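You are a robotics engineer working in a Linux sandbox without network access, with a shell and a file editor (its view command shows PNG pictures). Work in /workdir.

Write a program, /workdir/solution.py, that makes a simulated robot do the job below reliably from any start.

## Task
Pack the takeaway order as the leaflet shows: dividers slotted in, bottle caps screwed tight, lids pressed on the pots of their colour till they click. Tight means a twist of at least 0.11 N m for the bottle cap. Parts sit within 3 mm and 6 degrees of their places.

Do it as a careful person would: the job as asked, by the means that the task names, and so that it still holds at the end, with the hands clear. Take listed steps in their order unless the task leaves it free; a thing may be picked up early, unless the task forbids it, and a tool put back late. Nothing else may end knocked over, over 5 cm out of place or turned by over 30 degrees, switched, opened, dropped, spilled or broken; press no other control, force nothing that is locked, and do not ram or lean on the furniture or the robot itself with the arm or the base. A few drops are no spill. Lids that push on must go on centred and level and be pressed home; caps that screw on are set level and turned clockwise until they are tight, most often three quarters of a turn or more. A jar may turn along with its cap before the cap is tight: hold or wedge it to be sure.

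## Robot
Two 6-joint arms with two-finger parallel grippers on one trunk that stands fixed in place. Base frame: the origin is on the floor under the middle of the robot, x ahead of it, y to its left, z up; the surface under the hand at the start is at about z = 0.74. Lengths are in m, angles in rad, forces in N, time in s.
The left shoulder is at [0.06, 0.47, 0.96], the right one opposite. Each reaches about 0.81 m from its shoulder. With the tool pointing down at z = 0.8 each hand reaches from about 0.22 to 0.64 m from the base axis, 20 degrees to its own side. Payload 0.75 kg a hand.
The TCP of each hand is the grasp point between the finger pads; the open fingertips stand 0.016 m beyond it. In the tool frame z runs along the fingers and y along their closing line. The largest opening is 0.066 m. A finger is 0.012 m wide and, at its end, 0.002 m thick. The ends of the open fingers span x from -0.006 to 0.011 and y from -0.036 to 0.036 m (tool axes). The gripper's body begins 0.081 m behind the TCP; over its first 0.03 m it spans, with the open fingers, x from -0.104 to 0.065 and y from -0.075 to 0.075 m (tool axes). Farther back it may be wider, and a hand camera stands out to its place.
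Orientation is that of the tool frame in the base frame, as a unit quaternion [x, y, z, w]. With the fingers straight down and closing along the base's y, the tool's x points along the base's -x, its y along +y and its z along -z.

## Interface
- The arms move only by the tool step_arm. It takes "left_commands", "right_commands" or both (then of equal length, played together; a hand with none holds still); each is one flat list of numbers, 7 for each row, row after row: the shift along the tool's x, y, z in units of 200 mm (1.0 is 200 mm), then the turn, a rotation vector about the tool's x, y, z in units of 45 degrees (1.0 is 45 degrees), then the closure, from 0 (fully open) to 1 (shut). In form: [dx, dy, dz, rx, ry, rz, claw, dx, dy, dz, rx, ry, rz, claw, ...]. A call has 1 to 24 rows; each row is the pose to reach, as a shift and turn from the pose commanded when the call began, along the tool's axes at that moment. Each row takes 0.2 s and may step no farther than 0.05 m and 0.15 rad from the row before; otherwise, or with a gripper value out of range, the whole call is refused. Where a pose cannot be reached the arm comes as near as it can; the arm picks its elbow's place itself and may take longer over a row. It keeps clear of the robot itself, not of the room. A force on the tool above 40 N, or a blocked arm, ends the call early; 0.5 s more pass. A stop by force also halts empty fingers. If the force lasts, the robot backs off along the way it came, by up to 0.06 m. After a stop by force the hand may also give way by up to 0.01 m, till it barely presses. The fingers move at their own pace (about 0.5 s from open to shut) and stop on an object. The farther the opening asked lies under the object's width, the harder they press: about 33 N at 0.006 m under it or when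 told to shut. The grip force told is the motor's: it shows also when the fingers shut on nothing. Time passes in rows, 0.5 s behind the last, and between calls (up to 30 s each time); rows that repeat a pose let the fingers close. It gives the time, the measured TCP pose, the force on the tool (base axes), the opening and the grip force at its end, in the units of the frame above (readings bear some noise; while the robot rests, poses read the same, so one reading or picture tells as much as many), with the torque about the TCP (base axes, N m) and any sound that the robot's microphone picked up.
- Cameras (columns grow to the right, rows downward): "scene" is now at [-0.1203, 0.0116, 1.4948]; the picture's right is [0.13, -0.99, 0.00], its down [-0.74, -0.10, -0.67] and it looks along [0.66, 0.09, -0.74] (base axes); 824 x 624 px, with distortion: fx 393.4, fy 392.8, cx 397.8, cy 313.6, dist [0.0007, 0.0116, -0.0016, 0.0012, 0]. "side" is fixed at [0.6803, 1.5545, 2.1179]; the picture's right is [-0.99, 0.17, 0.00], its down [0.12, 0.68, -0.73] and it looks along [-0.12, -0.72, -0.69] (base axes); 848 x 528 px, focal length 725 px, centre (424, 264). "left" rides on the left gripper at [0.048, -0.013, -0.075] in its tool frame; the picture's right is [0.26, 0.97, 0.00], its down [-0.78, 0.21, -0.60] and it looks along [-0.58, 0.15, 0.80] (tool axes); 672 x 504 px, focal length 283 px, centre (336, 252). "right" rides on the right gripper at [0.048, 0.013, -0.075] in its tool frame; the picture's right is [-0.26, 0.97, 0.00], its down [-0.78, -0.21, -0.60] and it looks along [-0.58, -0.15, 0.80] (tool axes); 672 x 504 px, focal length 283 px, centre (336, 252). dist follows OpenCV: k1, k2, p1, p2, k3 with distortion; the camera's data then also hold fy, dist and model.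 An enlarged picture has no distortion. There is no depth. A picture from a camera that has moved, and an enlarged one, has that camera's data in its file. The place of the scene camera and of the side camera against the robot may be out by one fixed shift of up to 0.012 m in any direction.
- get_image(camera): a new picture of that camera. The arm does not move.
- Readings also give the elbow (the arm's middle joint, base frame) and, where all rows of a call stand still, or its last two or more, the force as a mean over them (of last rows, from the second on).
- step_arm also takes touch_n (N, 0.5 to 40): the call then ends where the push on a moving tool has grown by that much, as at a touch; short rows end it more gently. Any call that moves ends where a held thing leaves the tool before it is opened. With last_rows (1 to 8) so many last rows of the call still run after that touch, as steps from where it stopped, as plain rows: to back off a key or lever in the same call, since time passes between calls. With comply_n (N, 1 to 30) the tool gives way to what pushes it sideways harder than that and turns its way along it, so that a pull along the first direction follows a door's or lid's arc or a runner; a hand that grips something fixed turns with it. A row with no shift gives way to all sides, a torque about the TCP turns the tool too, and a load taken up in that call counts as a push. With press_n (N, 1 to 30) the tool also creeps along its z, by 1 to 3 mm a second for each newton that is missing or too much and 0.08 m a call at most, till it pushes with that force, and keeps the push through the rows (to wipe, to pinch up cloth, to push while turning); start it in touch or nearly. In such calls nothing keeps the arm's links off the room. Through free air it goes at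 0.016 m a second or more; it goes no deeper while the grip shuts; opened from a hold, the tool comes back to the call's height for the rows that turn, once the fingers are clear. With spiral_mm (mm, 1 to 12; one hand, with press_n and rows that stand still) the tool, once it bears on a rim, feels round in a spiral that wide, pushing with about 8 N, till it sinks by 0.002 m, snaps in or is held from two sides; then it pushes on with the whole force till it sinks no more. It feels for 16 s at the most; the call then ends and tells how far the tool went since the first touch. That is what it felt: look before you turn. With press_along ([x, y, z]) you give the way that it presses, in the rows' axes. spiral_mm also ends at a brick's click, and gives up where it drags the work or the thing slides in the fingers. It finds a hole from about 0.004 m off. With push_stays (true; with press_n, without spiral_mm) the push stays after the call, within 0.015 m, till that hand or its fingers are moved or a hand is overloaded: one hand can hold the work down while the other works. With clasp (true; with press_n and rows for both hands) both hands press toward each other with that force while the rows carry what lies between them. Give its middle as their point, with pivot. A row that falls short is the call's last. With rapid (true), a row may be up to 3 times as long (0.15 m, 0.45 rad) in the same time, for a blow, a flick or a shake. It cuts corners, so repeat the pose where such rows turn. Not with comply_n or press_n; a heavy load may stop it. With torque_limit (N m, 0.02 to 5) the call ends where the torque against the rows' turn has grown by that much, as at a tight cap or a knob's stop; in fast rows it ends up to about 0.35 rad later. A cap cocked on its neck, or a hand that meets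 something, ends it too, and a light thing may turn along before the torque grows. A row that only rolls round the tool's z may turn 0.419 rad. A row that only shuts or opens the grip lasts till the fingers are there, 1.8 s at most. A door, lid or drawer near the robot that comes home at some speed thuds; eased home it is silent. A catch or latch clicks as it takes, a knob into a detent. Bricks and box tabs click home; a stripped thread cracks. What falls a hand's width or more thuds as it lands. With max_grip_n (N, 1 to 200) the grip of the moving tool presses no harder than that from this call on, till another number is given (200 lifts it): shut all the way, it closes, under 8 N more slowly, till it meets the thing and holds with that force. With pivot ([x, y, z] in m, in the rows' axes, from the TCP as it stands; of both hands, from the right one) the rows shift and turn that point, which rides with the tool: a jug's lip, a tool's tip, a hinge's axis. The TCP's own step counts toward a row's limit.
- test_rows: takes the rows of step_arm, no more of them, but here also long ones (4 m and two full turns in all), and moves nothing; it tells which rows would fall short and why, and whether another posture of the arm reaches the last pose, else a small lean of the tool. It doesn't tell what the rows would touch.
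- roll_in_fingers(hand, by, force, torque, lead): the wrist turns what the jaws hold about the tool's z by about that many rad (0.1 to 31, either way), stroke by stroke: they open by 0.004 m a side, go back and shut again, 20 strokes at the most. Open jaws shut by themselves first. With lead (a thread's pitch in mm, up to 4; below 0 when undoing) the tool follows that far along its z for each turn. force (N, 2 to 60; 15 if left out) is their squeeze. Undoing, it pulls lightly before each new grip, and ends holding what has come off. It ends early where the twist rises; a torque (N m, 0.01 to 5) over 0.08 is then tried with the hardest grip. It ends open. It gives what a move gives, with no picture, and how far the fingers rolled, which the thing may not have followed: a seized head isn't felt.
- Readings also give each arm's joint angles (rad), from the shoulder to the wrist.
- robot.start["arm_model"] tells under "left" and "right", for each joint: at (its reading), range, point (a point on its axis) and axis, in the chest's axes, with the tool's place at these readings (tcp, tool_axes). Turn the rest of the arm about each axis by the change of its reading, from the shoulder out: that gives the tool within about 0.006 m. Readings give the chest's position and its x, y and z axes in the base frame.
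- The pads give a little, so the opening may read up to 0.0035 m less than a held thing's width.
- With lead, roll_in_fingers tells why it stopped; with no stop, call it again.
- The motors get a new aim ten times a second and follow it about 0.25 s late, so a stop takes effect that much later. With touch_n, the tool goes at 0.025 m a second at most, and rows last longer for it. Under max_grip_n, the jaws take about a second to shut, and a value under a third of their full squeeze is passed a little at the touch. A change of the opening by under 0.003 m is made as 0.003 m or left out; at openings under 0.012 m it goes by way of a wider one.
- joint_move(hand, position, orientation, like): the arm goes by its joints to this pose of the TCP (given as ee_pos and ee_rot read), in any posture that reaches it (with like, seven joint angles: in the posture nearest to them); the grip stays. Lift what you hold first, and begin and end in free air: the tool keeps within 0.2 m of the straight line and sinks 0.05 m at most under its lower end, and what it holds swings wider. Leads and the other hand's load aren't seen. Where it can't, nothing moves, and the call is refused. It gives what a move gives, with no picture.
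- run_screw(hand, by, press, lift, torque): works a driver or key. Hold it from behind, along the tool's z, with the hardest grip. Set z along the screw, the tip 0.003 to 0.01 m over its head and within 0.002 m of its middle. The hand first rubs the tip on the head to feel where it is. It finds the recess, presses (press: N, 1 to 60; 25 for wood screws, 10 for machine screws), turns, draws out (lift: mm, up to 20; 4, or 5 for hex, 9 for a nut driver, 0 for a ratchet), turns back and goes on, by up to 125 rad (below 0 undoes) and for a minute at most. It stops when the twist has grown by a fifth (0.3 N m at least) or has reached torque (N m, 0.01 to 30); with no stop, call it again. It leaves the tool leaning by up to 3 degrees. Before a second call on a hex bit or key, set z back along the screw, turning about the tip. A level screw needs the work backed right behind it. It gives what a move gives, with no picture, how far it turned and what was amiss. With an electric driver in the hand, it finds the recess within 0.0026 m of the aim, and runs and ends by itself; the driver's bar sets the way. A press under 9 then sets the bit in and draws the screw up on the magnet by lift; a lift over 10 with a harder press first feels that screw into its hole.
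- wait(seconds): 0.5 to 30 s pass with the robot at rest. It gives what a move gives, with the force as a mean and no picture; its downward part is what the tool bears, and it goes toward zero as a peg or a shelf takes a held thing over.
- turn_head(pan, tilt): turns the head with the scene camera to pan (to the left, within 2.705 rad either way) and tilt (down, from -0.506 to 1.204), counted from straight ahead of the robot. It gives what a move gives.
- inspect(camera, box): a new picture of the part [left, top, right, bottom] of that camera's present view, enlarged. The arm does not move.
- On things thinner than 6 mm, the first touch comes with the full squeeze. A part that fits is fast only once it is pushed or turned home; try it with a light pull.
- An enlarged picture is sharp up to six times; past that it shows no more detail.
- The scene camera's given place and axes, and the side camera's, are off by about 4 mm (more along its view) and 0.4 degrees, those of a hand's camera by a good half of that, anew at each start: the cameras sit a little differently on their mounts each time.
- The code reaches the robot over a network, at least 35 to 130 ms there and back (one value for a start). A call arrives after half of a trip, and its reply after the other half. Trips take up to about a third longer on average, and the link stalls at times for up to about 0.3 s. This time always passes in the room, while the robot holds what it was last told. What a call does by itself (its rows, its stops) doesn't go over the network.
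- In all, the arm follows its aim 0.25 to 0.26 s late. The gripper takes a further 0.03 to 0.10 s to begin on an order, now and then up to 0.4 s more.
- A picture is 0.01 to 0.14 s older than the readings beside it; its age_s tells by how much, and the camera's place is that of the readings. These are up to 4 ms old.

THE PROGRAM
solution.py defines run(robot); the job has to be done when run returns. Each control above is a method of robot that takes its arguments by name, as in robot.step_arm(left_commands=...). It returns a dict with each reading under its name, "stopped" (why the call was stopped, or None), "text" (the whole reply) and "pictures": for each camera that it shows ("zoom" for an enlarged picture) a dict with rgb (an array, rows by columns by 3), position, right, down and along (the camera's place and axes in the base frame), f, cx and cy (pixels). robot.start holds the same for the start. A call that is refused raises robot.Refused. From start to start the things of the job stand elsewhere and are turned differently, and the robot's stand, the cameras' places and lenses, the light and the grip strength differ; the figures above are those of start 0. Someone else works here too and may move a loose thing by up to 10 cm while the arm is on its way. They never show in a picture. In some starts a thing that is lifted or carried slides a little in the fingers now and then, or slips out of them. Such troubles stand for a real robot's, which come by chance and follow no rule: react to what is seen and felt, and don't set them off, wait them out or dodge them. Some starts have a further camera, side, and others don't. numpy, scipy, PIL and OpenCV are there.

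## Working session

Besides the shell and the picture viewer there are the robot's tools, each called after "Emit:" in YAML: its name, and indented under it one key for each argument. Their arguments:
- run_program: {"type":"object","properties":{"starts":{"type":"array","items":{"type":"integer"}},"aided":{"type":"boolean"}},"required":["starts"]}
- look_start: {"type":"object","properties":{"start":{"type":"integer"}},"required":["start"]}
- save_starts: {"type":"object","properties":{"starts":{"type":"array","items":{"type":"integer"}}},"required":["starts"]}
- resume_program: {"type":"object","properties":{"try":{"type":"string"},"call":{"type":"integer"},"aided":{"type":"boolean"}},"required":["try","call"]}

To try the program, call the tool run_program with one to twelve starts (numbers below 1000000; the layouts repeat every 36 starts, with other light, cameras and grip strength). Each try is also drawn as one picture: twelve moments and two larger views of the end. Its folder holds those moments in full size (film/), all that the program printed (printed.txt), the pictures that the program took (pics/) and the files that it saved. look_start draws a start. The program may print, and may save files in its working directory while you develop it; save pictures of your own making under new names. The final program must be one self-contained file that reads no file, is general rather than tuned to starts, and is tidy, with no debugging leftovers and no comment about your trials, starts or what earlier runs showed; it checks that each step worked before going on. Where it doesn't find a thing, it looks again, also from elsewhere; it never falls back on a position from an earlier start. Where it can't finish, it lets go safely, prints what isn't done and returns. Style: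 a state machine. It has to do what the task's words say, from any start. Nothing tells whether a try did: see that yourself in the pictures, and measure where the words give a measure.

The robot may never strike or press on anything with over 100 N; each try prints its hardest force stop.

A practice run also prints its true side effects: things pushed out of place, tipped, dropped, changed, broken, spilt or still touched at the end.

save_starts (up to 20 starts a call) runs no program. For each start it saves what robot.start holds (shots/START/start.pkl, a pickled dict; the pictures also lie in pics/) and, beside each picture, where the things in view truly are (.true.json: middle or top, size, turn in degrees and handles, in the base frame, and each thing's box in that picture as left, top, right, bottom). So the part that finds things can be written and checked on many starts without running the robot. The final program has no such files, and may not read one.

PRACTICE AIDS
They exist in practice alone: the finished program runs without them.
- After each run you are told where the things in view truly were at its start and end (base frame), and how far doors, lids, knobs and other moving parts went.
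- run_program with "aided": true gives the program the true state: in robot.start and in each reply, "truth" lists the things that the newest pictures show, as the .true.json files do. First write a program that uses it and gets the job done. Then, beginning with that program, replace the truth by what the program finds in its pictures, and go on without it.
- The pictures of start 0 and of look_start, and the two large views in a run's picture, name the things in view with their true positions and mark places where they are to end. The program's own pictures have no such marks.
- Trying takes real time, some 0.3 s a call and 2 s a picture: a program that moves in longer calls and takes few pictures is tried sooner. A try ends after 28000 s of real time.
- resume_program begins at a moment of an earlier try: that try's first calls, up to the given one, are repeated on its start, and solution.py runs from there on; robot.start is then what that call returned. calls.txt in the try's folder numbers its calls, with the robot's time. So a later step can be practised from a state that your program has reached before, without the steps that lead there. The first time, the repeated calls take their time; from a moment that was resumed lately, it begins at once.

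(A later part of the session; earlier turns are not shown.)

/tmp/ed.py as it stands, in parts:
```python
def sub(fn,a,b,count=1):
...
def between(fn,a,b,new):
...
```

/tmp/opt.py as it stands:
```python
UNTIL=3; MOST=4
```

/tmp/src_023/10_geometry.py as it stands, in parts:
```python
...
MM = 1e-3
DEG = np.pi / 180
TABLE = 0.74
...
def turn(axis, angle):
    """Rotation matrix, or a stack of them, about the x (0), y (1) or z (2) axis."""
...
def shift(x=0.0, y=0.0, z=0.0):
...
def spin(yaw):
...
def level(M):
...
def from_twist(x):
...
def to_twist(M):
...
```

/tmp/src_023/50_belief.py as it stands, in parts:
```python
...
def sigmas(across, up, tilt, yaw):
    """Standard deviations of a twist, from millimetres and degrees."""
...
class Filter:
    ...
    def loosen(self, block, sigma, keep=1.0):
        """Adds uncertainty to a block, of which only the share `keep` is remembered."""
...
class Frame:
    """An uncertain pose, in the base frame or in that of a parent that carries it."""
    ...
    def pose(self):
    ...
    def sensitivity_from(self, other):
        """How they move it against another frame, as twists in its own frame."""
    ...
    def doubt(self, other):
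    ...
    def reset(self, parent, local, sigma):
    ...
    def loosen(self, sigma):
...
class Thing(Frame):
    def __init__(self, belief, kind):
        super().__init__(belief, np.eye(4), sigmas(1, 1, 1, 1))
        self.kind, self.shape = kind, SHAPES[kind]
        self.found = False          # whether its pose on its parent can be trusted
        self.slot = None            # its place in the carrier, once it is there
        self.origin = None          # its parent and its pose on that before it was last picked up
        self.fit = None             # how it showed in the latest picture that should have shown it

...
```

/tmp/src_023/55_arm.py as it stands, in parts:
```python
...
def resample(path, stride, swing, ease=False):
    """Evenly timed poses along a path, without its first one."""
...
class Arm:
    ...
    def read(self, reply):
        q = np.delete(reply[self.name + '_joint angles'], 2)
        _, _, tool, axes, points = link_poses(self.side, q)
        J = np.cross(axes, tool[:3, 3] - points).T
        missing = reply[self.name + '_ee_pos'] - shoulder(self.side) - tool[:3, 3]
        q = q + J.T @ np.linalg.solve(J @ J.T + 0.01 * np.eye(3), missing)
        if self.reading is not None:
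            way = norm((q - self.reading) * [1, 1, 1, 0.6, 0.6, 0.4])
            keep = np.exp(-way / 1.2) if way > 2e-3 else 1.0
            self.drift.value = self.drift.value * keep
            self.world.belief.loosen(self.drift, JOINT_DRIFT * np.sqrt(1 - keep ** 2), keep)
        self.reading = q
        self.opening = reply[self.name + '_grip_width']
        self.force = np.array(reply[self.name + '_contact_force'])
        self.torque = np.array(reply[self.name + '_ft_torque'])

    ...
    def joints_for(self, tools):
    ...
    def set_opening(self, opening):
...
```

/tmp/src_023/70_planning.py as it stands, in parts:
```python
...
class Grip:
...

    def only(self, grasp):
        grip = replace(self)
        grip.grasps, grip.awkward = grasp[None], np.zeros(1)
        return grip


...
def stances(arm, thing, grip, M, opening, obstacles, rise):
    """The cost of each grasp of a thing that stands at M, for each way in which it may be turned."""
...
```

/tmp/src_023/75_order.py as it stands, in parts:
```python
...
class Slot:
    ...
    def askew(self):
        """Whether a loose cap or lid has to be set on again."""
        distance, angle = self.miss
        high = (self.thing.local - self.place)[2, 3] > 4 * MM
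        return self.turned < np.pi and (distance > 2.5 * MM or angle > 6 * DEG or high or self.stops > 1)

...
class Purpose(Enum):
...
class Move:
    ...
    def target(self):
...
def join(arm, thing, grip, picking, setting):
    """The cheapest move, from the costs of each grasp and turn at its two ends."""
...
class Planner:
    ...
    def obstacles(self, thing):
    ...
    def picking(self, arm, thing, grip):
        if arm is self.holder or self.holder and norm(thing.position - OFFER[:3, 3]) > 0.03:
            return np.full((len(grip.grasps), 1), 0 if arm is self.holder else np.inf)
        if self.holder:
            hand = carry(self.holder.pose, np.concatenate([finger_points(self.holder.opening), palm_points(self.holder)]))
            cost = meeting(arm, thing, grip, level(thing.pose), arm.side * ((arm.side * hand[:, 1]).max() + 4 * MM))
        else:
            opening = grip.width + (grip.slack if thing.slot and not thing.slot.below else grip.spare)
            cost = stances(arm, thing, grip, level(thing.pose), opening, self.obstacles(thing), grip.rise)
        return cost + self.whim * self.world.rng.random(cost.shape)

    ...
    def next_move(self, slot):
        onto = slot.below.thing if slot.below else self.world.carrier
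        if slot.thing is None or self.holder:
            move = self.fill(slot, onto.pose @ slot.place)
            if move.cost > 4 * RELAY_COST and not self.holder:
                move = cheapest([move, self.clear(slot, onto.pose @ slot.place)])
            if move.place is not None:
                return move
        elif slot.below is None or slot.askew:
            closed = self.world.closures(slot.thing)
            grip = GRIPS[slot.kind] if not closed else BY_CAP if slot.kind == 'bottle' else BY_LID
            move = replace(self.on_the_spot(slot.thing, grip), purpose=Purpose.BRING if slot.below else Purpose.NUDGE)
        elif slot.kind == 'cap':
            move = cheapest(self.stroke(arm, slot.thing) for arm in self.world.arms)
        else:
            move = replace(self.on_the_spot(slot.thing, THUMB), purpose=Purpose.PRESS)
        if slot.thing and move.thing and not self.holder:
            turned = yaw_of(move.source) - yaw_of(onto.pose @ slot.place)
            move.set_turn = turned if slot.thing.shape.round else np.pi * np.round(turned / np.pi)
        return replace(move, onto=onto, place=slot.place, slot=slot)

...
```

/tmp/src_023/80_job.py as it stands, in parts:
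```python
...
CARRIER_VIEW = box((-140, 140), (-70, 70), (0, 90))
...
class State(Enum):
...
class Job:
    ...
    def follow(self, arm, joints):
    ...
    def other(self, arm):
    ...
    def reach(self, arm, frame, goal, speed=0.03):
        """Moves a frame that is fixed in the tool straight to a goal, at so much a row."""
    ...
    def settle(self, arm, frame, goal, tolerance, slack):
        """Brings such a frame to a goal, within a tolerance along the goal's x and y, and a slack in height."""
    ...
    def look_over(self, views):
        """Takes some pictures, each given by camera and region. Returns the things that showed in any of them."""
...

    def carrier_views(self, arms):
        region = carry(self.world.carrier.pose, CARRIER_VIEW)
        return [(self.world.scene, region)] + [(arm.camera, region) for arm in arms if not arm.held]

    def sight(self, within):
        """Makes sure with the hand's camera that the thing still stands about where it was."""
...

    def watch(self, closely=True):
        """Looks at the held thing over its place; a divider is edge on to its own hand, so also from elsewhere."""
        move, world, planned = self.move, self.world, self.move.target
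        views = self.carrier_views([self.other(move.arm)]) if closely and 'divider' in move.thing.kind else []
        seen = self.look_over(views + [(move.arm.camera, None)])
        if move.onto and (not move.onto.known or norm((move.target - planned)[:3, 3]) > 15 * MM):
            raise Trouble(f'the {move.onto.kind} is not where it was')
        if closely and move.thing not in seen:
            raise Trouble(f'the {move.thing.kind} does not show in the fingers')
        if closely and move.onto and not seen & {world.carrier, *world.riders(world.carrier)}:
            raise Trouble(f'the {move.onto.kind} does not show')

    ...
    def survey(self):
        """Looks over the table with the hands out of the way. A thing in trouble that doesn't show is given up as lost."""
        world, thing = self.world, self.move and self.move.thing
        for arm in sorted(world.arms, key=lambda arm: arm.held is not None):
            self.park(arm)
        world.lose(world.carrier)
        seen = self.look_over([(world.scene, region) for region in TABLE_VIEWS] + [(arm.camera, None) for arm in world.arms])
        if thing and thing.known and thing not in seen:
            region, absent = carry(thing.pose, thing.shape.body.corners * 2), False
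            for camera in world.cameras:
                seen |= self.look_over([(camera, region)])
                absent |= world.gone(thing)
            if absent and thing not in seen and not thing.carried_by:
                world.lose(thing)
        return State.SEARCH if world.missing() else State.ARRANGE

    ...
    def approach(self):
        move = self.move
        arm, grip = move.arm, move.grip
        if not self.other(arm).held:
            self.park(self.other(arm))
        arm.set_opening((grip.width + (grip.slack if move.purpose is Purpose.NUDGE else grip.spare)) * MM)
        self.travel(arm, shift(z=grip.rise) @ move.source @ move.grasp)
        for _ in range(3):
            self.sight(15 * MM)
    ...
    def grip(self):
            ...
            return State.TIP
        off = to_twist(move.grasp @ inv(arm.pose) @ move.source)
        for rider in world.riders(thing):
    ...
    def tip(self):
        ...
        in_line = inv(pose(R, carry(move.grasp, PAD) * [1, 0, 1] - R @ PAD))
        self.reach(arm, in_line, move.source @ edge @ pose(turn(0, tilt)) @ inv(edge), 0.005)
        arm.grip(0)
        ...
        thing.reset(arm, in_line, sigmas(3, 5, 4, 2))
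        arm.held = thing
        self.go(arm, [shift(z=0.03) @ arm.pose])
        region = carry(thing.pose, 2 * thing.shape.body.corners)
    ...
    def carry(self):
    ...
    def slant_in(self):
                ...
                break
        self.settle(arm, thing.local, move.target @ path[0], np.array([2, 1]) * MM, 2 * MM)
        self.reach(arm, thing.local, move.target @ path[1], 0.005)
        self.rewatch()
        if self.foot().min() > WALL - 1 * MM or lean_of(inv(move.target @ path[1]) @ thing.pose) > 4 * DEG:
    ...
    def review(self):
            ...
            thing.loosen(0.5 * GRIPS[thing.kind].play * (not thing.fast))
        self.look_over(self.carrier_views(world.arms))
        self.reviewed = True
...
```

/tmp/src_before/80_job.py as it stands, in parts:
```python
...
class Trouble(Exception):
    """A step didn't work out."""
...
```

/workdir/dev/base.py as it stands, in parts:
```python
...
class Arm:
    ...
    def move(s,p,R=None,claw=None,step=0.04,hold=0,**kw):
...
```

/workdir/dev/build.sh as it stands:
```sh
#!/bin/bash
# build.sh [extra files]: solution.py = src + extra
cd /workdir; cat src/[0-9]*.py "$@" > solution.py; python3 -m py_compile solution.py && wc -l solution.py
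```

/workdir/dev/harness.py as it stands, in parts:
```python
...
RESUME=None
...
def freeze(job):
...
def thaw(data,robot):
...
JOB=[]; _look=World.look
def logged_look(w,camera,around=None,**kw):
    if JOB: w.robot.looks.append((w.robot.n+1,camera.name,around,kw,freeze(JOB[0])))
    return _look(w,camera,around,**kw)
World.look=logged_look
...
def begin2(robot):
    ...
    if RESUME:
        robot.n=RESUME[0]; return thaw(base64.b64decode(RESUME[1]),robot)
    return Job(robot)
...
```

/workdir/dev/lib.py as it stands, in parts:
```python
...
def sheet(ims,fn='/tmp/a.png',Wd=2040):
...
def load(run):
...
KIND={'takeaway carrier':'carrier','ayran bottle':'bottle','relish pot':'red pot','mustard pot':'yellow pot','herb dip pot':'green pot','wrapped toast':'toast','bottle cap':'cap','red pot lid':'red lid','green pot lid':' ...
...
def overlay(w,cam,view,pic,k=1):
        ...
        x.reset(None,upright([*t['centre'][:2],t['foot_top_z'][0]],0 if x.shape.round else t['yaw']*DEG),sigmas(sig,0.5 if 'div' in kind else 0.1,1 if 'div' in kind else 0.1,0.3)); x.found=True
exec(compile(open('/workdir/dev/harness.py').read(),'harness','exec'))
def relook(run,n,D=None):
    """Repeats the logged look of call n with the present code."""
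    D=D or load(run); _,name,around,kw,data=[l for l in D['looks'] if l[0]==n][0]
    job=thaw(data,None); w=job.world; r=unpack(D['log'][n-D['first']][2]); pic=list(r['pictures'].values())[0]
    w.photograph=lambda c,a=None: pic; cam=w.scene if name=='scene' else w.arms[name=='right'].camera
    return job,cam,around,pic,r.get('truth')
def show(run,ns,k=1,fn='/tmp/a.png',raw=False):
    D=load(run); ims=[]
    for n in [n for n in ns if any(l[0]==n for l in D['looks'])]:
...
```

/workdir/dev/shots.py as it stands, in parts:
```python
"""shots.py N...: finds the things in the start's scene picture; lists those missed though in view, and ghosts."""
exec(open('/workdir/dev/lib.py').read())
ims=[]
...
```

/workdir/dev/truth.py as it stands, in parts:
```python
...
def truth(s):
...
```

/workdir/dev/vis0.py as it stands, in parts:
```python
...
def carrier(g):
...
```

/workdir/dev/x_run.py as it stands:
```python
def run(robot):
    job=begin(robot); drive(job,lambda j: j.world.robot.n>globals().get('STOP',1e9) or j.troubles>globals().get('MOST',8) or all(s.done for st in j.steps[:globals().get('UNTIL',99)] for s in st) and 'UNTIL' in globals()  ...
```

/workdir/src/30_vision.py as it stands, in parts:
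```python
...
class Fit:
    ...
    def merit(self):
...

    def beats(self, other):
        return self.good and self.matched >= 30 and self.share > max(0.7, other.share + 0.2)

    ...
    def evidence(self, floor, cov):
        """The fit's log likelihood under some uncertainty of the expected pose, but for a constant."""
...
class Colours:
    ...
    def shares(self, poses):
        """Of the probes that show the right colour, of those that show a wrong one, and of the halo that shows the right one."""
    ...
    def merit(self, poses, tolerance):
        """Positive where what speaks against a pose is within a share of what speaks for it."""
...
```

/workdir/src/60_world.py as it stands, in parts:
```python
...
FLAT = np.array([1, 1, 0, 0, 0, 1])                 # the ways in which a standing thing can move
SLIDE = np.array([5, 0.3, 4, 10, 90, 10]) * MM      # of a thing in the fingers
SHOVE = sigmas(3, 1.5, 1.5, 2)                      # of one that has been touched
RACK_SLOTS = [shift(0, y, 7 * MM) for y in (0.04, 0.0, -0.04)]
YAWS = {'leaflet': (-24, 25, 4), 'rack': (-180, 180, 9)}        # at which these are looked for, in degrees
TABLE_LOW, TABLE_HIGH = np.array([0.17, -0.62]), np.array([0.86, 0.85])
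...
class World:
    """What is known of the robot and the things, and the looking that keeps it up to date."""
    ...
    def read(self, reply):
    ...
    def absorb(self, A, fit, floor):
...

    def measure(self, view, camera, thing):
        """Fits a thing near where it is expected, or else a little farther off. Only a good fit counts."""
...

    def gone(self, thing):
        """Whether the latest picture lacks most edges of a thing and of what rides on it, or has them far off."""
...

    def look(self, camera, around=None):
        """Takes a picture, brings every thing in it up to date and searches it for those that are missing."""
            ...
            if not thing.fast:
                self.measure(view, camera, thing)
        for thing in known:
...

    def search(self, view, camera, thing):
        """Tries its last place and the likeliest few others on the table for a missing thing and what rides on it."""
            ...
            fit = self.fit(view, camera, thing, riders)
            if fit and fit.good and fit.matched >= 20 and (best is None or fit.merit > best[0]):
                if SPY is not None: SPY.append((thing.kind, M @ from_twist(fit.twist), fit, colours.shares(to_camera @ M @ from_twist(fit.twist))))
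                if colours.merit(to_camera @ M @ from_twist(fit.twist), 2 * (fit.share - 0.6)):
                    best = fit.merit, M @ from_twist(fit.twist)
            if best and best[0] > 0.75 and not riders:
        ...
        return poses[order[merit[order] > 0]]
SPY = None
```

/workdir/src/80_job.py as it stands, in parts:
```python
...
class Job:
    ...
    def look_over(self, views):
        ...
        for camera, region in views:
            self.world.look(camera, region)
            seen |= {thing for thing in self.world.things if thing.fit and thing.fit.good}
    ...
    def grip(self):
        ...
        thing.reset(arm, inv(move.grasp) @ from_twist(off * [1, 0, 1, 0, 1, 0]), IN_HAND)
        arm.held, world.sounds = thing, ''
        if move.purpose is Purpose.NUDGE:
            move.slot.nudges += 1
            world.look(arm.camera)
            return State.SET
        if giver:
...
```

View /tmp/a.png

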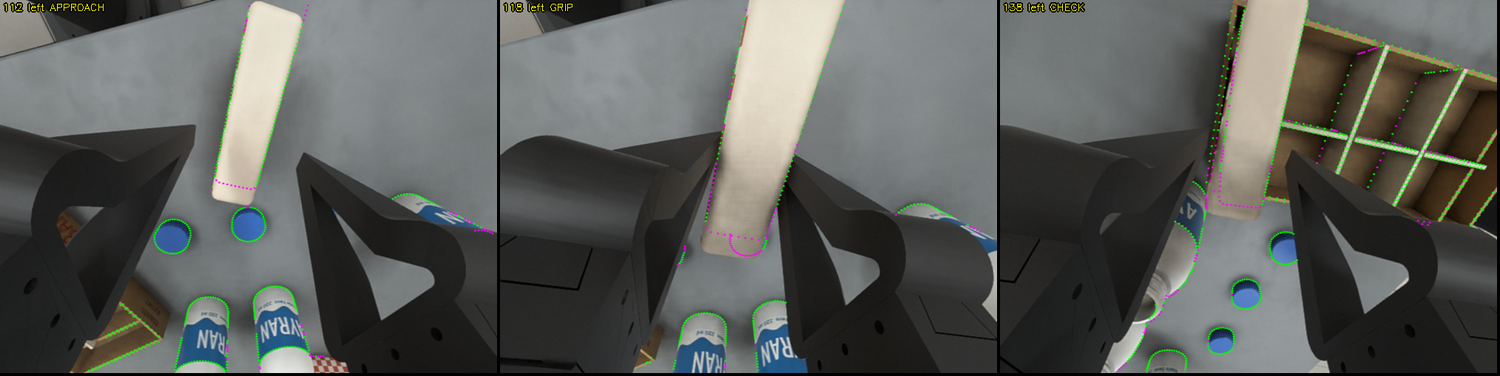

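```bash
cd /workdir && export OMP_NUM_THREADS=1 OPENBLAS_NUM_THREADS=1 && python3 - <<'E'
exec(open('/tmp/ed.py').read())
between('src/60_world.py','    def measure(self','    def gone(self','''    def measure(self, view, camera, thing, focus):
        """Fits a thing near where it is expected, or else farther off, the more so if it is in focus. Only a good fit counts."""
        closures, held = self.closures(thing), isinstance(thing.parent, Arm)
        distance = norm(thing.position - camera.position)
        blur = (0.15 + 400 / view.f) * distance
        floor = thing.shape.vagueness * sigmas(0.15 + 0.8 * blur, 0.3 + 0.8 * blur, 0.25, 0.1)
        slides = held and not thing.steady
        fit = self.fit(view, camera, thing, closures, SLIDE * slides)
        if fit is None:
            return
        fit.felt, doubt, jump = held, thing.doubt(camera), np.zeros(6)
        if slides and fit.good and fit.evidence(floor, doubt + np.diag(SLIDE ** 2)) > fit.evidence(floor, doubt) + 2:
            jump = SLIDE
        if fit.expected >= 35 and distance < SHARP * view.f and held == slides:
            step = SLIDE if held else SHOVE * (1 if thing.parent else FLAT)
            for scale, below, lead in ((1, 0.65 * (not held), 0.2), (3.5, 0.9 * focus, 0.12)):
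                wide = fit.share < below and self.fit(view, camera, thing, closures, scale * step)
                if wide and wide.beats(fit, lead):
                    fit, jump = wide, scale * step
        if fit.good:
            thing.loosen(jump)
            thing.steady = True
            self.absorb(thing.sensitivity_from(camera), fit, floor)
        for member in (thing, *closures):
            member.fit = fit

''')
sub('src/60_world.py',"SHOVE = sigmas(3, 1.5, 1.5, 2)                      # of one that has been touched\n","SHOVE = sigmas(3, 1.5, 1.5, 2)                      # of one that has been touched\nSHARP = 1.6 * MM                                    # per pixel, up to which a picture can tell such a jump\n")
sub('src/60_world.py',"def look(self, camera, around=None):","def look(self, camera, around=None, focus=None):")
sub('src/60_world.py',"self.measure(view, camera, thing)","self.measure(view, camera, thing, thing is focus)")
sub('src/30_vision.py',"""    def beats(self, other):
        return self.good and self.matched >= 30 and self.share > max(0.7, other.share + 0.2)""","""    def beats(self, other, lead):
        return self.good and self.matched >= 30 and self.share > max(0.7, other.share + lead)""")
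sub('src/50_belief.py',"        self.fit = None             # how","        self.steady = False         # whether it has been seen since the hand that holds it last moved\n        self.fit = None             # how")
sub('src/55_arm.py',"        self.reading = q\n","        if self.held:\n            self.held.steady = False\n        self.reading = q\n")
sub('src/80_job.py',"self.world.look(camera, region)","self.world.look(camera, region, self.move and self.move.thing)")
sub('src/80_job.py',"            world.look(arm.camera)\n            return State.SET","            world.look(arm.camera, focus=thing)\n            return State.SET")
sub('src/80_job.py',"        world.look(arm.camera)\n        return State.CARRY","        world.look(arm.camera, focus=thing)\n        return State.CARRY")
sub('src/80_job.py',"        arm.held, world.sounds = thing, ''\n","        arm.held, thing.steady, world.sounds = thing, False, ''\n")
sub('dev/harness.py',"def logged_look(w,camera,around=None,**kw):\n    if JOB: w.robot.looks.append((w.robot.n+1,camera.name,around,kw,freeze(JOB[0])))\n    return _look(w,camera,around,**kw)","def logged_look(w,camera,around=None,focus=None):\n    if JOB: w.robot.looks.append((w.robot.n+1,camera.name,around,{},freeze(JOB[0])))\n    return _look(w,camera,around,focus)")
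sub('dev/lib.py',"    job=thaw(data,None); w=job.world; r=unpack","""    job=thaw(data,None); w=job.world
    for t in w.things:
        if not hasattr(t,'steady'): t.steady=bool(t.fit and t.fit.good) and D['log'][n-1-D['first']][0] in('inspect','get_image')
    look=w.look; w.look=lambda c,a=None: look(c,a,job.move and job.move.thing)
    r=unpack""")
open('dev/jumps.py','w').write('''"""jumps.py RUN... : repeats the logged looks; lists accepted jumps and what they do to the error against the truth."""
exec(open('/workdir/dev/lib.py').read())
for run in [a for a in sys.argv[1:] if a[0]!='-']:
  D=load(run); t0=time.time(); c=0
  for l in D['looks']:
    n=l[0]; job,cam,around,pic,tr=relook(run,n,D); w=job.world; c+=1; log=[]
    before={t:(t.pose.copy(),t.local.copy(),t.known) for t in w.things}; orig=Frame.loosen
    def spy(s,sig):
        if 0<sig[0]<.04: log.append((s,sig[0]))
        orig(s,sig)
    Frame.loosen=spy; w.look(cam,around); Frame.loosen=orig
    out=[]
    for t,sig in log:
        own=[x for x in tr or [] if KIND.get(x['name'],x['name'])==t.kind]
        err=lambda M:min([norm(carry(M,[0,0,t.shape.size[2]/2])-x['centre'])/MM for x in own],default=-1)
        d=to_twist(inv(before[t][1])@t.local)/np.repeat([MM,DEG],3)
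        if sig>6*MM or not t.carried_by or '-a' in sys.argv: out.append('%s%s %.0f %s %d/%d err %.1f>%.1f'%(t.kind,'*'*bool(t.carried_by),sig/MM,d.round().astype(int),t.fit.matched,t.fit.expected,err(before[t][0]),err(t.pose)))
    out+=['LOST '+t.kind for t in w.things if before[t][2] and not t.found]
    if out: print(run[-7:],n,cam.name[0],job.state.name,'; '.join(out),flush=True)
  print(run,'%.2f s a look'%((time.time()-t0)/c))
''')
E
(python3 dev/jumps.py 023_start8 023_start3 023_start2 > /tmp/sa.txt & python3 dev/jumps.py 023_start4 023_start5 023_start6 023_start7 023_start17 > /tmp/sb.txt; wait); cat /tmp/sa.txt /tmp/sb.txt | tr -s ' '
```

```text
_start8 110 l APPROACH toast 10 [11 3 0 0 0 2] 130/130 err 12.1>1.5
_start8 112 l APPROACH toast 10 [13 0 0 0 0 0] 124/127 err 14.1>1.7
_start8 138 l CHECK carrier 3 [0 9 0 0 0 2] 117/135 err 8.8>1.4; toast 10 [ 13 1 17 2 -16 -2] 98/108 err 20.0>1.2
_start8 142 l APPROACH toast 10 [ 17 -3 16 1 -16 -4] 95/96 err 14.5>2.3
_start8 148 s SURVEY toast 10 [ 16 -10 9 0 -16 -4] 76/80 err 14.6>8.5
_start8 155 l APPROACH toast 10 [ 15 4 15 4 -15 0] 100/101 err 13.9>3.6
_start8 161 s SURVEY toast 10 [ 13 -2 8 3 -14 0] 76/79 err 13.9>9.1
023_start8 0.57 s a look
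_start3 176 r GRIP toast* 18 [ 3 0 -32 0 1 0] 95/112 err 27.7>8.8
_start3 186 s SURVEY rack 3 [0 1 0 0 0 0] 97/98 err -1.0>-1.0
023_start3 0.41 s a look
023_start2 0.47 s a look
_start4 21 l CARRY long divider* 18 [-9 0 3 0 -1 0] 50/51 err 15.4>9.2
023_start4 0.47 s a look
_start5 12 l APPROACH long divider 10 [ 2 -4 2 -6 0 0] 111/118 err 3.5>3.1
_start5 21 l CARRY long divider* 18 [-8 0 2 0 -2 0] 52/53 err 11.8>5.0
023_start5 0.39 s a look
_start6 25 r GRIP long divider 10 [-2 3 5 5 -1 0] 116/126 err 4.7>7.6
023_start6 0.43 s a look
_start7 10 r APPROACH long divider 10 [10 4 3 6 0 0] 127/128 err 4.0>13.7
023_start7 0.44 s a look
start17 111 l GRIP short divider 3 [ 0 -1 -2 -2 -2 0] 31/35 err 3.6>5.2
023_start17 0.41 s a look
```

```bash
cd /workdir && export OMP_NUM_THREADS=1 OPENBLAS_NUM_THREADS=1 && cat > /tmp/t.py <<'E'
exec(open('/workdir/dev/lib.py').read())
ims=[]
for run,n in (('023_start7',10),('023_start6',25),('023_start5',12)):
    D=load(run)
    for focus in (0,1):
        job,cam,around,pic,tr=relook(run,n,D); w=job.world; t=job.move.thing
        v=World.look(w,cam,around,t if focus else None)
        print(run,focus,t.fit.matched,t.fit.expected,(t.position*1000).round(1),[(x['centre'],x['tilt']) for x in tr if x['name']=='long divider'])
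        ims.append(overlay(w,cam,v,pic,1)[:330])
sheet(ims,Wd=1360)
E
python3 /tmp/t.py
```

```text
023_start7 0 102 118 [ 315.8 -294.8  746.8] [([0.316, -0.291, 0.766], 0)]
023_start7 1 127 128 [ 319.4 -304.3  749.7] [([0.316, -0.291, 0.766], 0)]
023_start6 0 88 110 [ 332.5 -282.   746.6] [([0.328, -0.281, 0.766], 0)]
023_start6 1 116 126 [ 335.2 -279.5  751.7] [([0.328, -0.281, 0.766], 0)]
023_start5 0 82 101 [ 314.9 -218.5  746.7] [([0.314, -0.222, 0.766], 0)]
023_start5 1 111 118 [ 310.4 -219.8  749. ] [([0.314, -0.222, 0.766], 0)]
```

View /tmp/a.png

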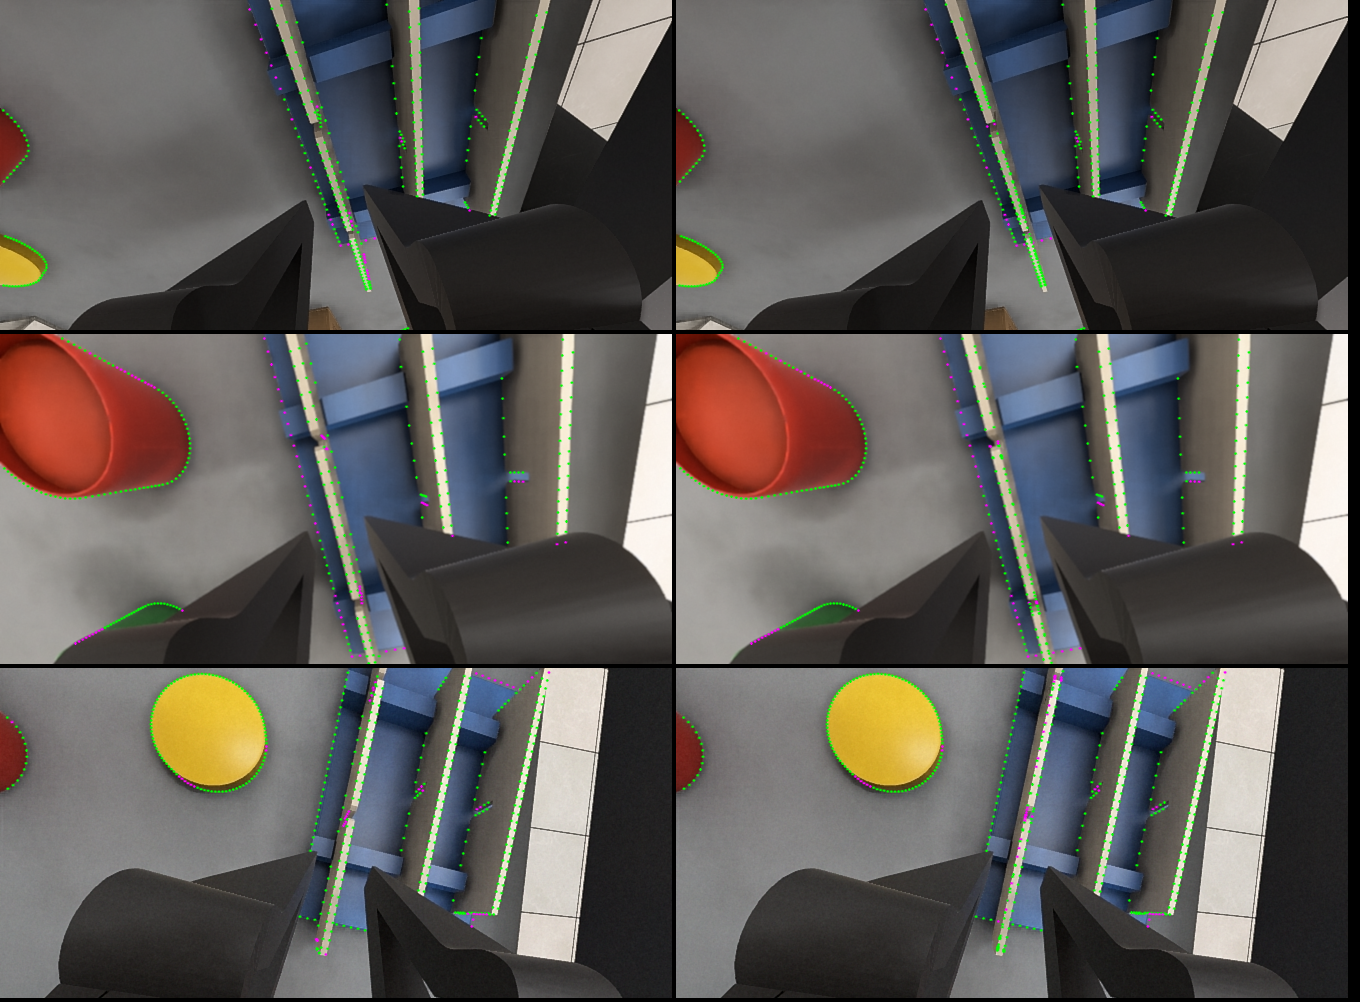

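```bash
cd /workdir && export OMP_NUM_THREADS=1 OPENBLAS_NUM_THREADS=1 && python3 - <<'E'
exec(open('/tmp/ed.py').read())
between('src/60_world.py','    def measure(self','    def gone(self','''    def measure(self, view, camera, thing, focus):
        """Fits a thing near where it is expected, or else farther off, the more so if it is in focus. Only a good fit counts.

        A view from afar, or of a plate's edge, can't tell a jump; nor is one believed of a held thing that has just been seen.
        """
        closures, held = self.closures(thing), isinstance(thing.parent, Arm)
        eye = carry(inv(thing.pose), camera.position)
        blur = (0.15 + 400 / view.f) * norm(eye)
        floor = thing.shape.vagueness * sigmas(0.15 + 0.8 * blur, 0.3 + 0.8 * blur, 0.25, 0.1)
        edge_on = thing.shape.size[1] < 5 * MM and abs(eye[1]) < 0.02 + 0.2 * norm(eye)
        telling = norm(eye) < SHARP * view.f and not edge_on and not (held and thing.steady)
        fit = self.fit(view, camera, thing, closures, SLIDE * (held and telling))
        if fit is None:
            return
        fit.felt, doubt, jump = held, thing.doubt(camera), np.zeros(6)
        if held and telling and fit.evidence(floor, doubt + np.diag(SLIDE ** 2)) > fit.evidence(floor, doubt) + 2:
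            jump = SLIDE
        step = SLIDE if held else SHOVE * (1 if thing.parent else FLAT)
        for scale, below, lead in ((1, 0.65 * (not held), 0.2), (3.5, 0.9 * focus, 0.12)):
            if telling and fit.expected >= 35 and fit.share < below:
                wide = self.fit(view, camera, thing, closures, scale * step)
                if wide and wide.beats(fit, lead):
                    fit, jump = wide, scale * step
        if fit.good:
            thing.loosen(jump)
            thing.steady |= telling and fit.share > 0.7
            self.absorb(thing.sensitivity_from(camera), fit, floor)
        for member in (thing, *closures):
            member.fit = fit

''')
between('src/80_job.py','    def watch(self','        if move.onto and (not','''    def watch(self, closely=True):
        """Looks at the held thing over its place; a long one points away from its own hand's camera, so also from elsewhere."""
        move, world, planned = self.move, self.world, self.move.target
        region = np.concatenate([carry(move.thing.pose, 1.3 * move.thing.shape.body.corners),
                                 carry(world.carrier.pose, CARRIER_VIEW) if move.slot else [move.target[:3, 3]]])
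        others = [] if move.thing.shape.round else [world.scene, self.other(move.arm).camera]
        seen = self.look_over([(camera, region) for camera in others] + [(move.arm.camera, None)])
''')
sub('src/80_job.py','''    def carrier_views(self, arms):
        region = carry(self.world.carrier.pose, CARRIER_VIEW)
        return [(self.world.scene, region)] + [(arm.camera, region) for arm in arms if not arm.held]

''','')
sub('src/80_job.py',"self.look_over(self.carrier_views(world.arms))","self.look_over([(camera, carry(world.carrier.pose, CARRIER_VIEW)) for camera in world.cameras])")
sub('src/80_job.py',"            if absent and thing not in seen and not thing.carried_by:","            if thing not in seen and not thing.carried_by and (absent or thing.parent is None):")
sub('src/80_job.py',"off = to_twist(move.grasp @ inv(arm.pose) @ move.source)","off = to_twist(move.grasp @ inv(arm.pose) @ thing.pose @ spin(move.pick_turn))")
sub('src/60_world.py',"    def search(self, view, camera, thing):","    def search(self, view, camera, thing):")
sub('src/60_world.py',"                if SPY is not None: SPY.append((thing.kind, M @ from_twist(fit.twist), fit, colours.shares(to_camera @ M @ from_twist(fit.twist))))\n","")
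sub('src/60_world.py',"SPY = None\n","")
sub('src/60_world.py',"""            if fit and fit.good and fit.matched >= 20 and (best is None or fit.merit > best[0]):
                if colours.merit(to_camera @ M @ from_twist(fit.twist), 2 * (fit.share - 0.6)):
                    best = fit.merit, M @ from_twist(fit.twist)
""","""            if (fit and fit.good and fit.matched >= 20 and (best is None or fit.merit > best[0])
                    and colours.merit(to_camera @ M @ from_twist(fit.twist), 2 * (fit.share - 0.6))):
                best = fit.merit, M @ from_twist(fit.twist)
""")
sub('dev/lib.py',"t.steady=bool(t.fit and t.fit.good) and","t.steady=bool(t.fit and t.fit.good) and cam_before(D,n)!=name and")
sub('dev/lib.py',"def relook(run,n,D=None):","def cam_before(D,n): return D['log'][n-1-D['first']][1].get('camera')\ndef relook(run,n,D=None):")
E
(python3 dev/jumps.py -a 023_start8 023_start3 023_start2 > /tmp/sa.txt & python3 dev/jumps.py -a 023_start4 023_start5 023_start6 023_start7 023_start17 > /tmp/sb.txt; wait); cat /tmp/sa.txt /tmp/sb.txt | tr -s ' ' | cut -c1-120
```

```text
_start8 110 l APPROACH toast 10 [11 3 0 0 0 2] 130/130 err 12.1>1.5
_start8 112 l APPROACH toast 10 [13 0 0 0 0 0] 124/127 err 14.1>1.7
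_start8 138 l CHECK carrier 3 [0 9 0 0 0 2] 117/135 err 8.8>1.4; toast 10 [ 13 1 17 2 -16 -2] 98/108 err 20.0>1.2
_start8 142 l APPROACH toast 10 [ 17 -3 16 1 -16 -4] 95/96 err 14.5>2.3
_start8 148 s SURVEY toast 10 [ 16 -10 9 0 -16 -4] 76/80 err 14.6>8.5
_start8 155 l APPROACH toast 10 [ 15 4 15 4 -15 0] 100/101 err 13.9>3.6
_start8 161 s SURVEY toast 10 [ 13 -2 8 3 -14 0] 76/79 err 13.9>9.1
023_start8 0.53 s a look
_start3 22 s CARRY long divider* 5 [-4 0 0 0 -1 0] 100/102 err 5.5>3.1
_start3 124 l CARRY short divider* 5 [ 4 0 -2 0 0 0] 61/64 err 7.7>3.9
_start3 176 r GRIP toast* 18 [ 3 0 -32 0 1 0] 95/112 err 27.7>8.8
_start3 186 s SURVEY rack 3 [0 1 0 0 0 0] 97/98 err -1.0>-1.0
_start3 193 r CARRY toast* 5 [ 9 0 -8 0 -2 -1] 86/107 err 8.3>6.4
023_start3 0.38 s a look
_start2 181 l CARRY toast* 5 [ 0 0 -7 0 -1 0] 62/105 err 7.1>4.7
023_start2 0.39 s a look
_start4 23 s CARRY long divider* 5 [-18 0 -1 0 -2 0] 130/130 err 24.7>8.0
_start4 27 s CARRY long divider* 5 [-4 0 1 0 -1 0] 138/138 err 11.4>8.1
_start4 123 l CARRY toast* 5 [ 0 0 0 0 -2 -1] 64/90 err 7.8>8.3
023_start4 0.39 s a look
023_start5 0.35 s a look
_start6 67 l CARRY short divider* 5 [ 3 0 -3 0 -1 0] 86/102 err 8.6>5.6
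023_start6 0.39 s a look
_start7 122 l CARRY toast* 5 [ 0 0 -4 0 0 0] 71/100 err 4.0>1.0
023_start7 0.35 s a look
start17 156 l CARRY toast* 5 [-5 0 -6 0 5 0] 67/93 err 5.9>5.0
023_start17 0.38 s a look
```

```bash
cd /workdir && export OMP_NUM_THREADS=1 OPENBLAS_NUM_THREADS=1 && python3 dev/calls.py 023_start8 194 202 | cut -c1-260;  python3 dev/calls.py 023_start8 241 247 | cut -c1-260; python3 - <<'E'
exec(open('/workdir/dev/lib.py').read())
D=load('023_start8'); print(D['log'][199][2]['text'][:900]); print(np.reshape(D['log'][199][1]['left_commands'],(-1,7))[:,:3].round(3)*200)
E
```

```text
194 l 6 cmd [ -0.5  -0.1 -35.3] -0 pos [764.1 353.3 805.1] F [-8.4  2.6  4.5] Tz 0.06 w 65.9/0   
195 l 1 cmd [ 6.7 -1.9 26.3] -0 pos [764.7 352.  806. ] F [ 4.1 -1.8 -6. ] Tz -0.01 w 65.9/0   
196 l 1 cmd [-0.5  1.2  0.2] 0 pos [764.8 352.4 806.5] F [16.7 -3.5 -8.9] Tz 0.05 w 65.9/0   
197 l 1 cmd [0.2 0.1 0.8] 0 pos [765.  352.9 807.7] F [12.7 -1.6 -8.3] Tz -0.02 w 65.9/0   
198 l 1 cmd [-0.  0. -0.] 0 pos [765.8 354.1 811.7] F [ 4.2 -1.6 -4.9] Tz -0.01 w 44.3/4  {'max_grip_n': 5} 
199 l 15 cmd [-43.2  14.8 -11.4] -0 pos [741.3 361.2 800.5] F [-13.8   3.    0.9] Tz -0.11 w 27.7/4 stopped in row 9 (left hand): the held thing left the tool; the commanded pose is now the measured one  
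200 l 1 cmd [-0.  0. -0.] 0 pos [741.3 361.2 800.6] F [-10.8   2.1   0.8] Tz -0.12 w 28.0/5   
201 l 1 cmd [ 0. -0. -0.] 0 pos [742.  361.2 801.1] F [ 4.5 -0.6  0. ] Tz 0.02 w 37.1/0   
202 l 4 cmd [ 2.6 -0.5 79.7] -0 pos [740.3 362.6 862. ] F [ 1.9 -0.7 -7.9] Tz -0.09 w 37.0/0   
241 l 1 cmd [2.4 0.5 3.4] 0 pos [773.5 362.6 803.4] F [22.7 -0.1 -7.2] Tz -0.17 w 65.8/0   
242 l 1 cmd [ 2.5 -1.   5.5] 0 pos [774.6 361.  805.5] F [19.  -1.9 -9. ] Tz -0.12 w 65.8/0   
243 l 1 cmd [ 0. -0.  0.] 0 pos [776.7 359.7 813.2] F [17.5 -0.7 -5.8] Tz -0.17 w 44.0/3  {'max_grip_n': 5} 
244 l 17 cmd [-50.9  23.3 -18.3] -0 pos [756.3 367.1 797.1] F [-10.4  -0.2   1.5] Tz 0.19 w 28.3/4 stopped in row 7 (left hand): the held thing left the tool; the commanded pose is now the measured one  
245 l 1 cmd [-0. -0. -0.] 0 pos [756.4 367.1 797.1] F [-10.5  -0.6   1.4] Tz 0.17 w 28.3/5   
246 l 1 cmd [-0. -0.  0.] -0 pos [756.8 367.4 797.3] F [ 4.8 -0.2 -0.2] Tz -0.14 w 37.3/0   
247 l 4 cmd [ 2.7 -1.  79.3] 0 pos [754.5 366.6 857.1] F [ 1.9 -0.6 -7.3] Tz 0.15 w 37.3/0   
clock: 251.2
left_ee_pos: [0.7413, 0.3612, 0.8005]
left_ee_rot: [0.722, 0.579, 0.274, 0.261]
left_contact_force: [-13.8, 3.0, 0.9]
left_ft_torque: [-0.04, -0.36, -0.11]
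left_grip_width: 0.0277
left_grip_force: 3.9
left_joint angles: [0.176, 0.981, 0.0, 1.056, -0.194, 0.337, -1.456]
left_elbow: [0.3379, 0.4201, 1.0779]
right_ee_pos: [0.2388, -0.4735, 1.0971]
right_ee_rot: [-0.555, 0.768, 0.211, 0.24]
right_contact_force: [-0.2, -0.4, 0.2]
right_ft_torque: [0.0, 0.0, -0.04]
right_grip_width: 0.0119
right_grip_force: 0.0
right_joint angles: [-0.674, -0.546, 0.0, 2.087, 0.606, 1.862, -1.826]
right_elbow: [-0.022, -0.4049, 1.2471]
left joints allow a turn about the tool's z of: [1.571, -4.538]
chest position: [-0.0, -0.0001, 0.96]
chest axes: [[1.0, 0.0, 0.0], [0.0, 1.0, 0.0], [0.0, 0.0, 1.0]]
head pan, tilt: [0.093, 0.735]
stopped in row 9 (left hand): the held thing left the tool; the comma
[[ -0.8  -4.8   1.4]
 [  0.   -6.2   0.4]
 [  0.4  -8.2  -1. ]
 [  0.8 -10.8  -2.6]
 [  1.2 -13.8  -4.8]
 [  1.8 -17.2  -7. ]
 [  2.4 -20.8  -9.4]
 [  3.  -24.4 -11.8]
 [  3.6 -28.  -14.2]
 [  4.2 -31.4 -16.6]
 [  4.6 -34.4 -18.6]
 [  5.2 -37.  -20.4]
 [  5.4 -39.  -21.8]
 [  5.2 -40.2 -22.6]
 [  5.8 -40.8 -23. ]]
```

```bash
cd /workdir && export OMP_NUM_THREADS=1 OPENBLAS_NUM_THREADS=1 && python3 - <<'E'
exec(open('/tmp/ed.py').read())
between('src/80_job.py',"        self.reach(arm, in_line, move.source @ edge","        arm.held = thing\n",'''        tipped = move.source @ edge @ pose(turn(0, tilt)) @ inv(edge) @ inv(in_line)
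        for _ in range(3):
            arm.follow(arm.joints_for(np.array(resample([arm.pose, tipped], 0.004, 0.1))))
            arm.grip(0)
            if arm.opening < (move.grip.width + 2) * MM:
                break
        if arm.opening > (move.grip.width + 6) * MM:
            self.reach(arm, np.eye(4), start, 0.005)
            raise Trouble(f'the {thing.kind} does not tip')
        sunk = TABLE - carry(arm.pose @ in_line, thing.shape.body.corners)[:, 2].min()
        thing.origin = thing.parent, thing.local
        thing.reset(arm, in_line @ shift(z=sunk / np.cos(tilt)), sigmas(3, 5, 4, 2))
''')
sub('src/80_job.py','''        self.settle(arm, thing.local, move.target @ path[0], np.array([2, 1]) * MM, 2 * MM)
        self.reach(arm, thing.local, move.target @ path[1], 0.005)
''','''        self.settle(arm, thing.local, move.target @ path[0], np.array([2, 1]) * MM, 4 * MM)
        self.reach(arm, thing.local, move.target @ path[1], 0.005)
        self.settle(arm, thing.local, move.target @ path[1], np.array([2.5, 1.5]) * MM, 1.5 * MM)
''')
sub('src/80_job.py',"arm.set_opening((grip.width + (grip.slack if move.purpose is Purpose.NUDGE else grip.spare)) * MM)","arm.set_opening(grip.opening_for(move.thing) * MM)")
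sub('src/75_order.py','''            opening = grip.width + (grip.slack if thing.slot and not thing.slot.below else grip.spare)
            cost = stances(arm, thing, grip, level(thing.pose), opening, self.obstacles(thing), grip.rise)''','''            cost = stances(arm, thing, grip, level(thing.pose), grip.opening_for(thing), self.obstacles(thing), grip.rise)''')
sub('src/70_planning.py','''    def only(self, grasp):''','''    def opening_for(self, thing):
        """The fingers come less wide for what stands in the carrier."""
        return self.width + (self.slack if thing.slot and not thing.slot.below else self.spare)

    def only(self, grasp):''')
sub('src/75_order.py',"purpose=Purpose.BRING if slot.below else Purpose.NUDGE)","purpose=Purpose.BRING if slot.askew else Purpose.NUDGE)")
sub('src/75_order.py','''        """Whether a loose cap or lid has to be set on again."""
        distance, angle = self.miss
        high = (self.thing.local - self.place)[2, 3] > 4 * MM
        return self.turned < np.pi and (distance > 2.5 * MM or angle > 6 * DEG or high or self.stops > 1)''','''        """Whether the thing has to be lifted and set anew."""
        distance, angle = self.miss
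        if not self.below:
            return distance > 9 * MM or angle > 10 * DEG
        high = (self.thing.local - self.place)[2, 3] > 4 * MM
        return self.turned < np.pi and (distance > 2.5 * MM or angle > 6 * DEG or high or self.stops > 1)''')
sub('dev/harness.py',"        robot.n=RESUME[0]; return thaw(base64.b64decode(RESUME[1]),robot)","        robot.n=RESUME[0]; job=thaw(base64.b64decode(RESUME[1]),robot)\n        for t in job.world.things: t.steady=getattr(t,'steady',False)\n        return job")
E
python3 dev/resume.py 023_start8 229 CHOOSE; dev/build.sh dev/harness.py dev/x_run.py /tmp/opt.py /tmp/resume.py; grep -n "TIP\|CHOOSE" runs/023_start8/notes.txt | tail -5
```

```text
CHOOSE 270075
2515 solution.py
55: 199  251.2 TIP toast open 27.7 fit 71/76
59: 210  261.1 CHOOSE toast NUDGE left span 0 cost 3.6 lean 36 off 0 
65: 229  285.6 CHOOSE toast TIP left span 0 cost 24.7 lean 48 off -16 RELAY
69: 244  308.9 TIP toast open 28.3 fit 107/117
75: 281  365.2 CHOOSE
```

Emit:
resume_program:
  try: "023_start8"
  call: 229
  aided: true

```text
start 8: the program ran to its end; ended at 330 s after 38 calls; force stops 0; side effects: none; picture: runs/025_start8/film.png
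truly, at the start (base frame, m): takeaway carrier middle [0.484, 0.068, 0.757], turned 15.0 degrees; long divider middle [0.459, -0.156, 0.766], turned -72.0 degrees; short divider middle [0.383, -0.181, 0.766], turned -72.0 degrees; short divider middle [0.421, -0.168, 0.766], turned -72.0 degrees; ayran bottle middle [0.616, 0.314, 0.8], turned -104.0 degrees; ayran bottle middle [0.524, 0.486, 0.8], turned -141.0 degrees; ayran bottle middle [0.608, 0.225, 0.8], turned -154.0 degrees; relish pot middle [0.611, -0.45, 0.766], turned -180.0 degrees; mustard pot middle [0.761, -0.364, 0.766], turned -131.0 degrees; herb dip pot middle [0.627, -0.196, 0.766], turned 173.0 degrees; wrapped toast middle [0.373, 0.333, 0.78], turned -27.0 degrees; wrapped toast middle [0.78, 0.373, 0.78], turned -112.0 degrees; bottle cap middle [0.479, 0.225, 0.747], turned -122.0 degrees; bottle cap middle [0.474, 0.406, 0.747], turned 179.0 degrees; bottle cap middle [0.485, 0.309, 0.747], turned 98.0 degrees; red pot lid middle [0.598, -0.119, 0.745], turned 179.0 degrees
truly, at the end (base frame, m): takeaway carrier middle [0.486, 0.076, 0.757], turned 14.0 degrees; long divider middle [0.486, 0.076, 0.762], turned -166.0 degrees; short divider middle [0.455, 0.068, 0.762], turned -75.0 degrees; short divider middle [0.517, 0.084, 0.762], turned -76.0 degrees; ayran bottle middle [0.616, 0.314, 0.8], turned -104.0 degrees; ayran bottle middle [0.524, 0.486, 0.8], turned -141.0 degrees; ayran bottle middle [0.608, 0.225, 0.8], turned -154.0 degrees; relish pot middle [0.611, -0.45, 0.766], turned -180.0 degrees; mustard pot middle [0.761, -0.364, 0.766], turned -131.0 degrees; herb dip pot middle [0.627, -0.196, 0.766], turned 173.0 degrees; wrapped toast middle [0.599, 0.106,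 0.783], turned 104.0 degrees; wrapped toast middle [0.371, 0.048, 0.783], turned 105.0 degrees; bottle cap middle [0.479, 0.225, 0.747], turned -122.0 degrees; bottle cap middle [0.474, 0.406, 0.747], turned 179.0 degrees; bottle cap middle [0.485, 0.309, 0.747], turned 98.0 degrees; red pot lid middle [0.598, -0.119, 0.745], turned 179.0 degrees
true lr0.0 sr0.6 sr0.6 tt1.8 tt1.5
calls 267 clock 328.0 done 5
```

```bash
cd /workdir && echo "MOST=8" > /tmp/opt.py && dev/build.sh dev/harness.py dev/x_run.py /tmp/opt.py
```

```text
2514 solution.py
```

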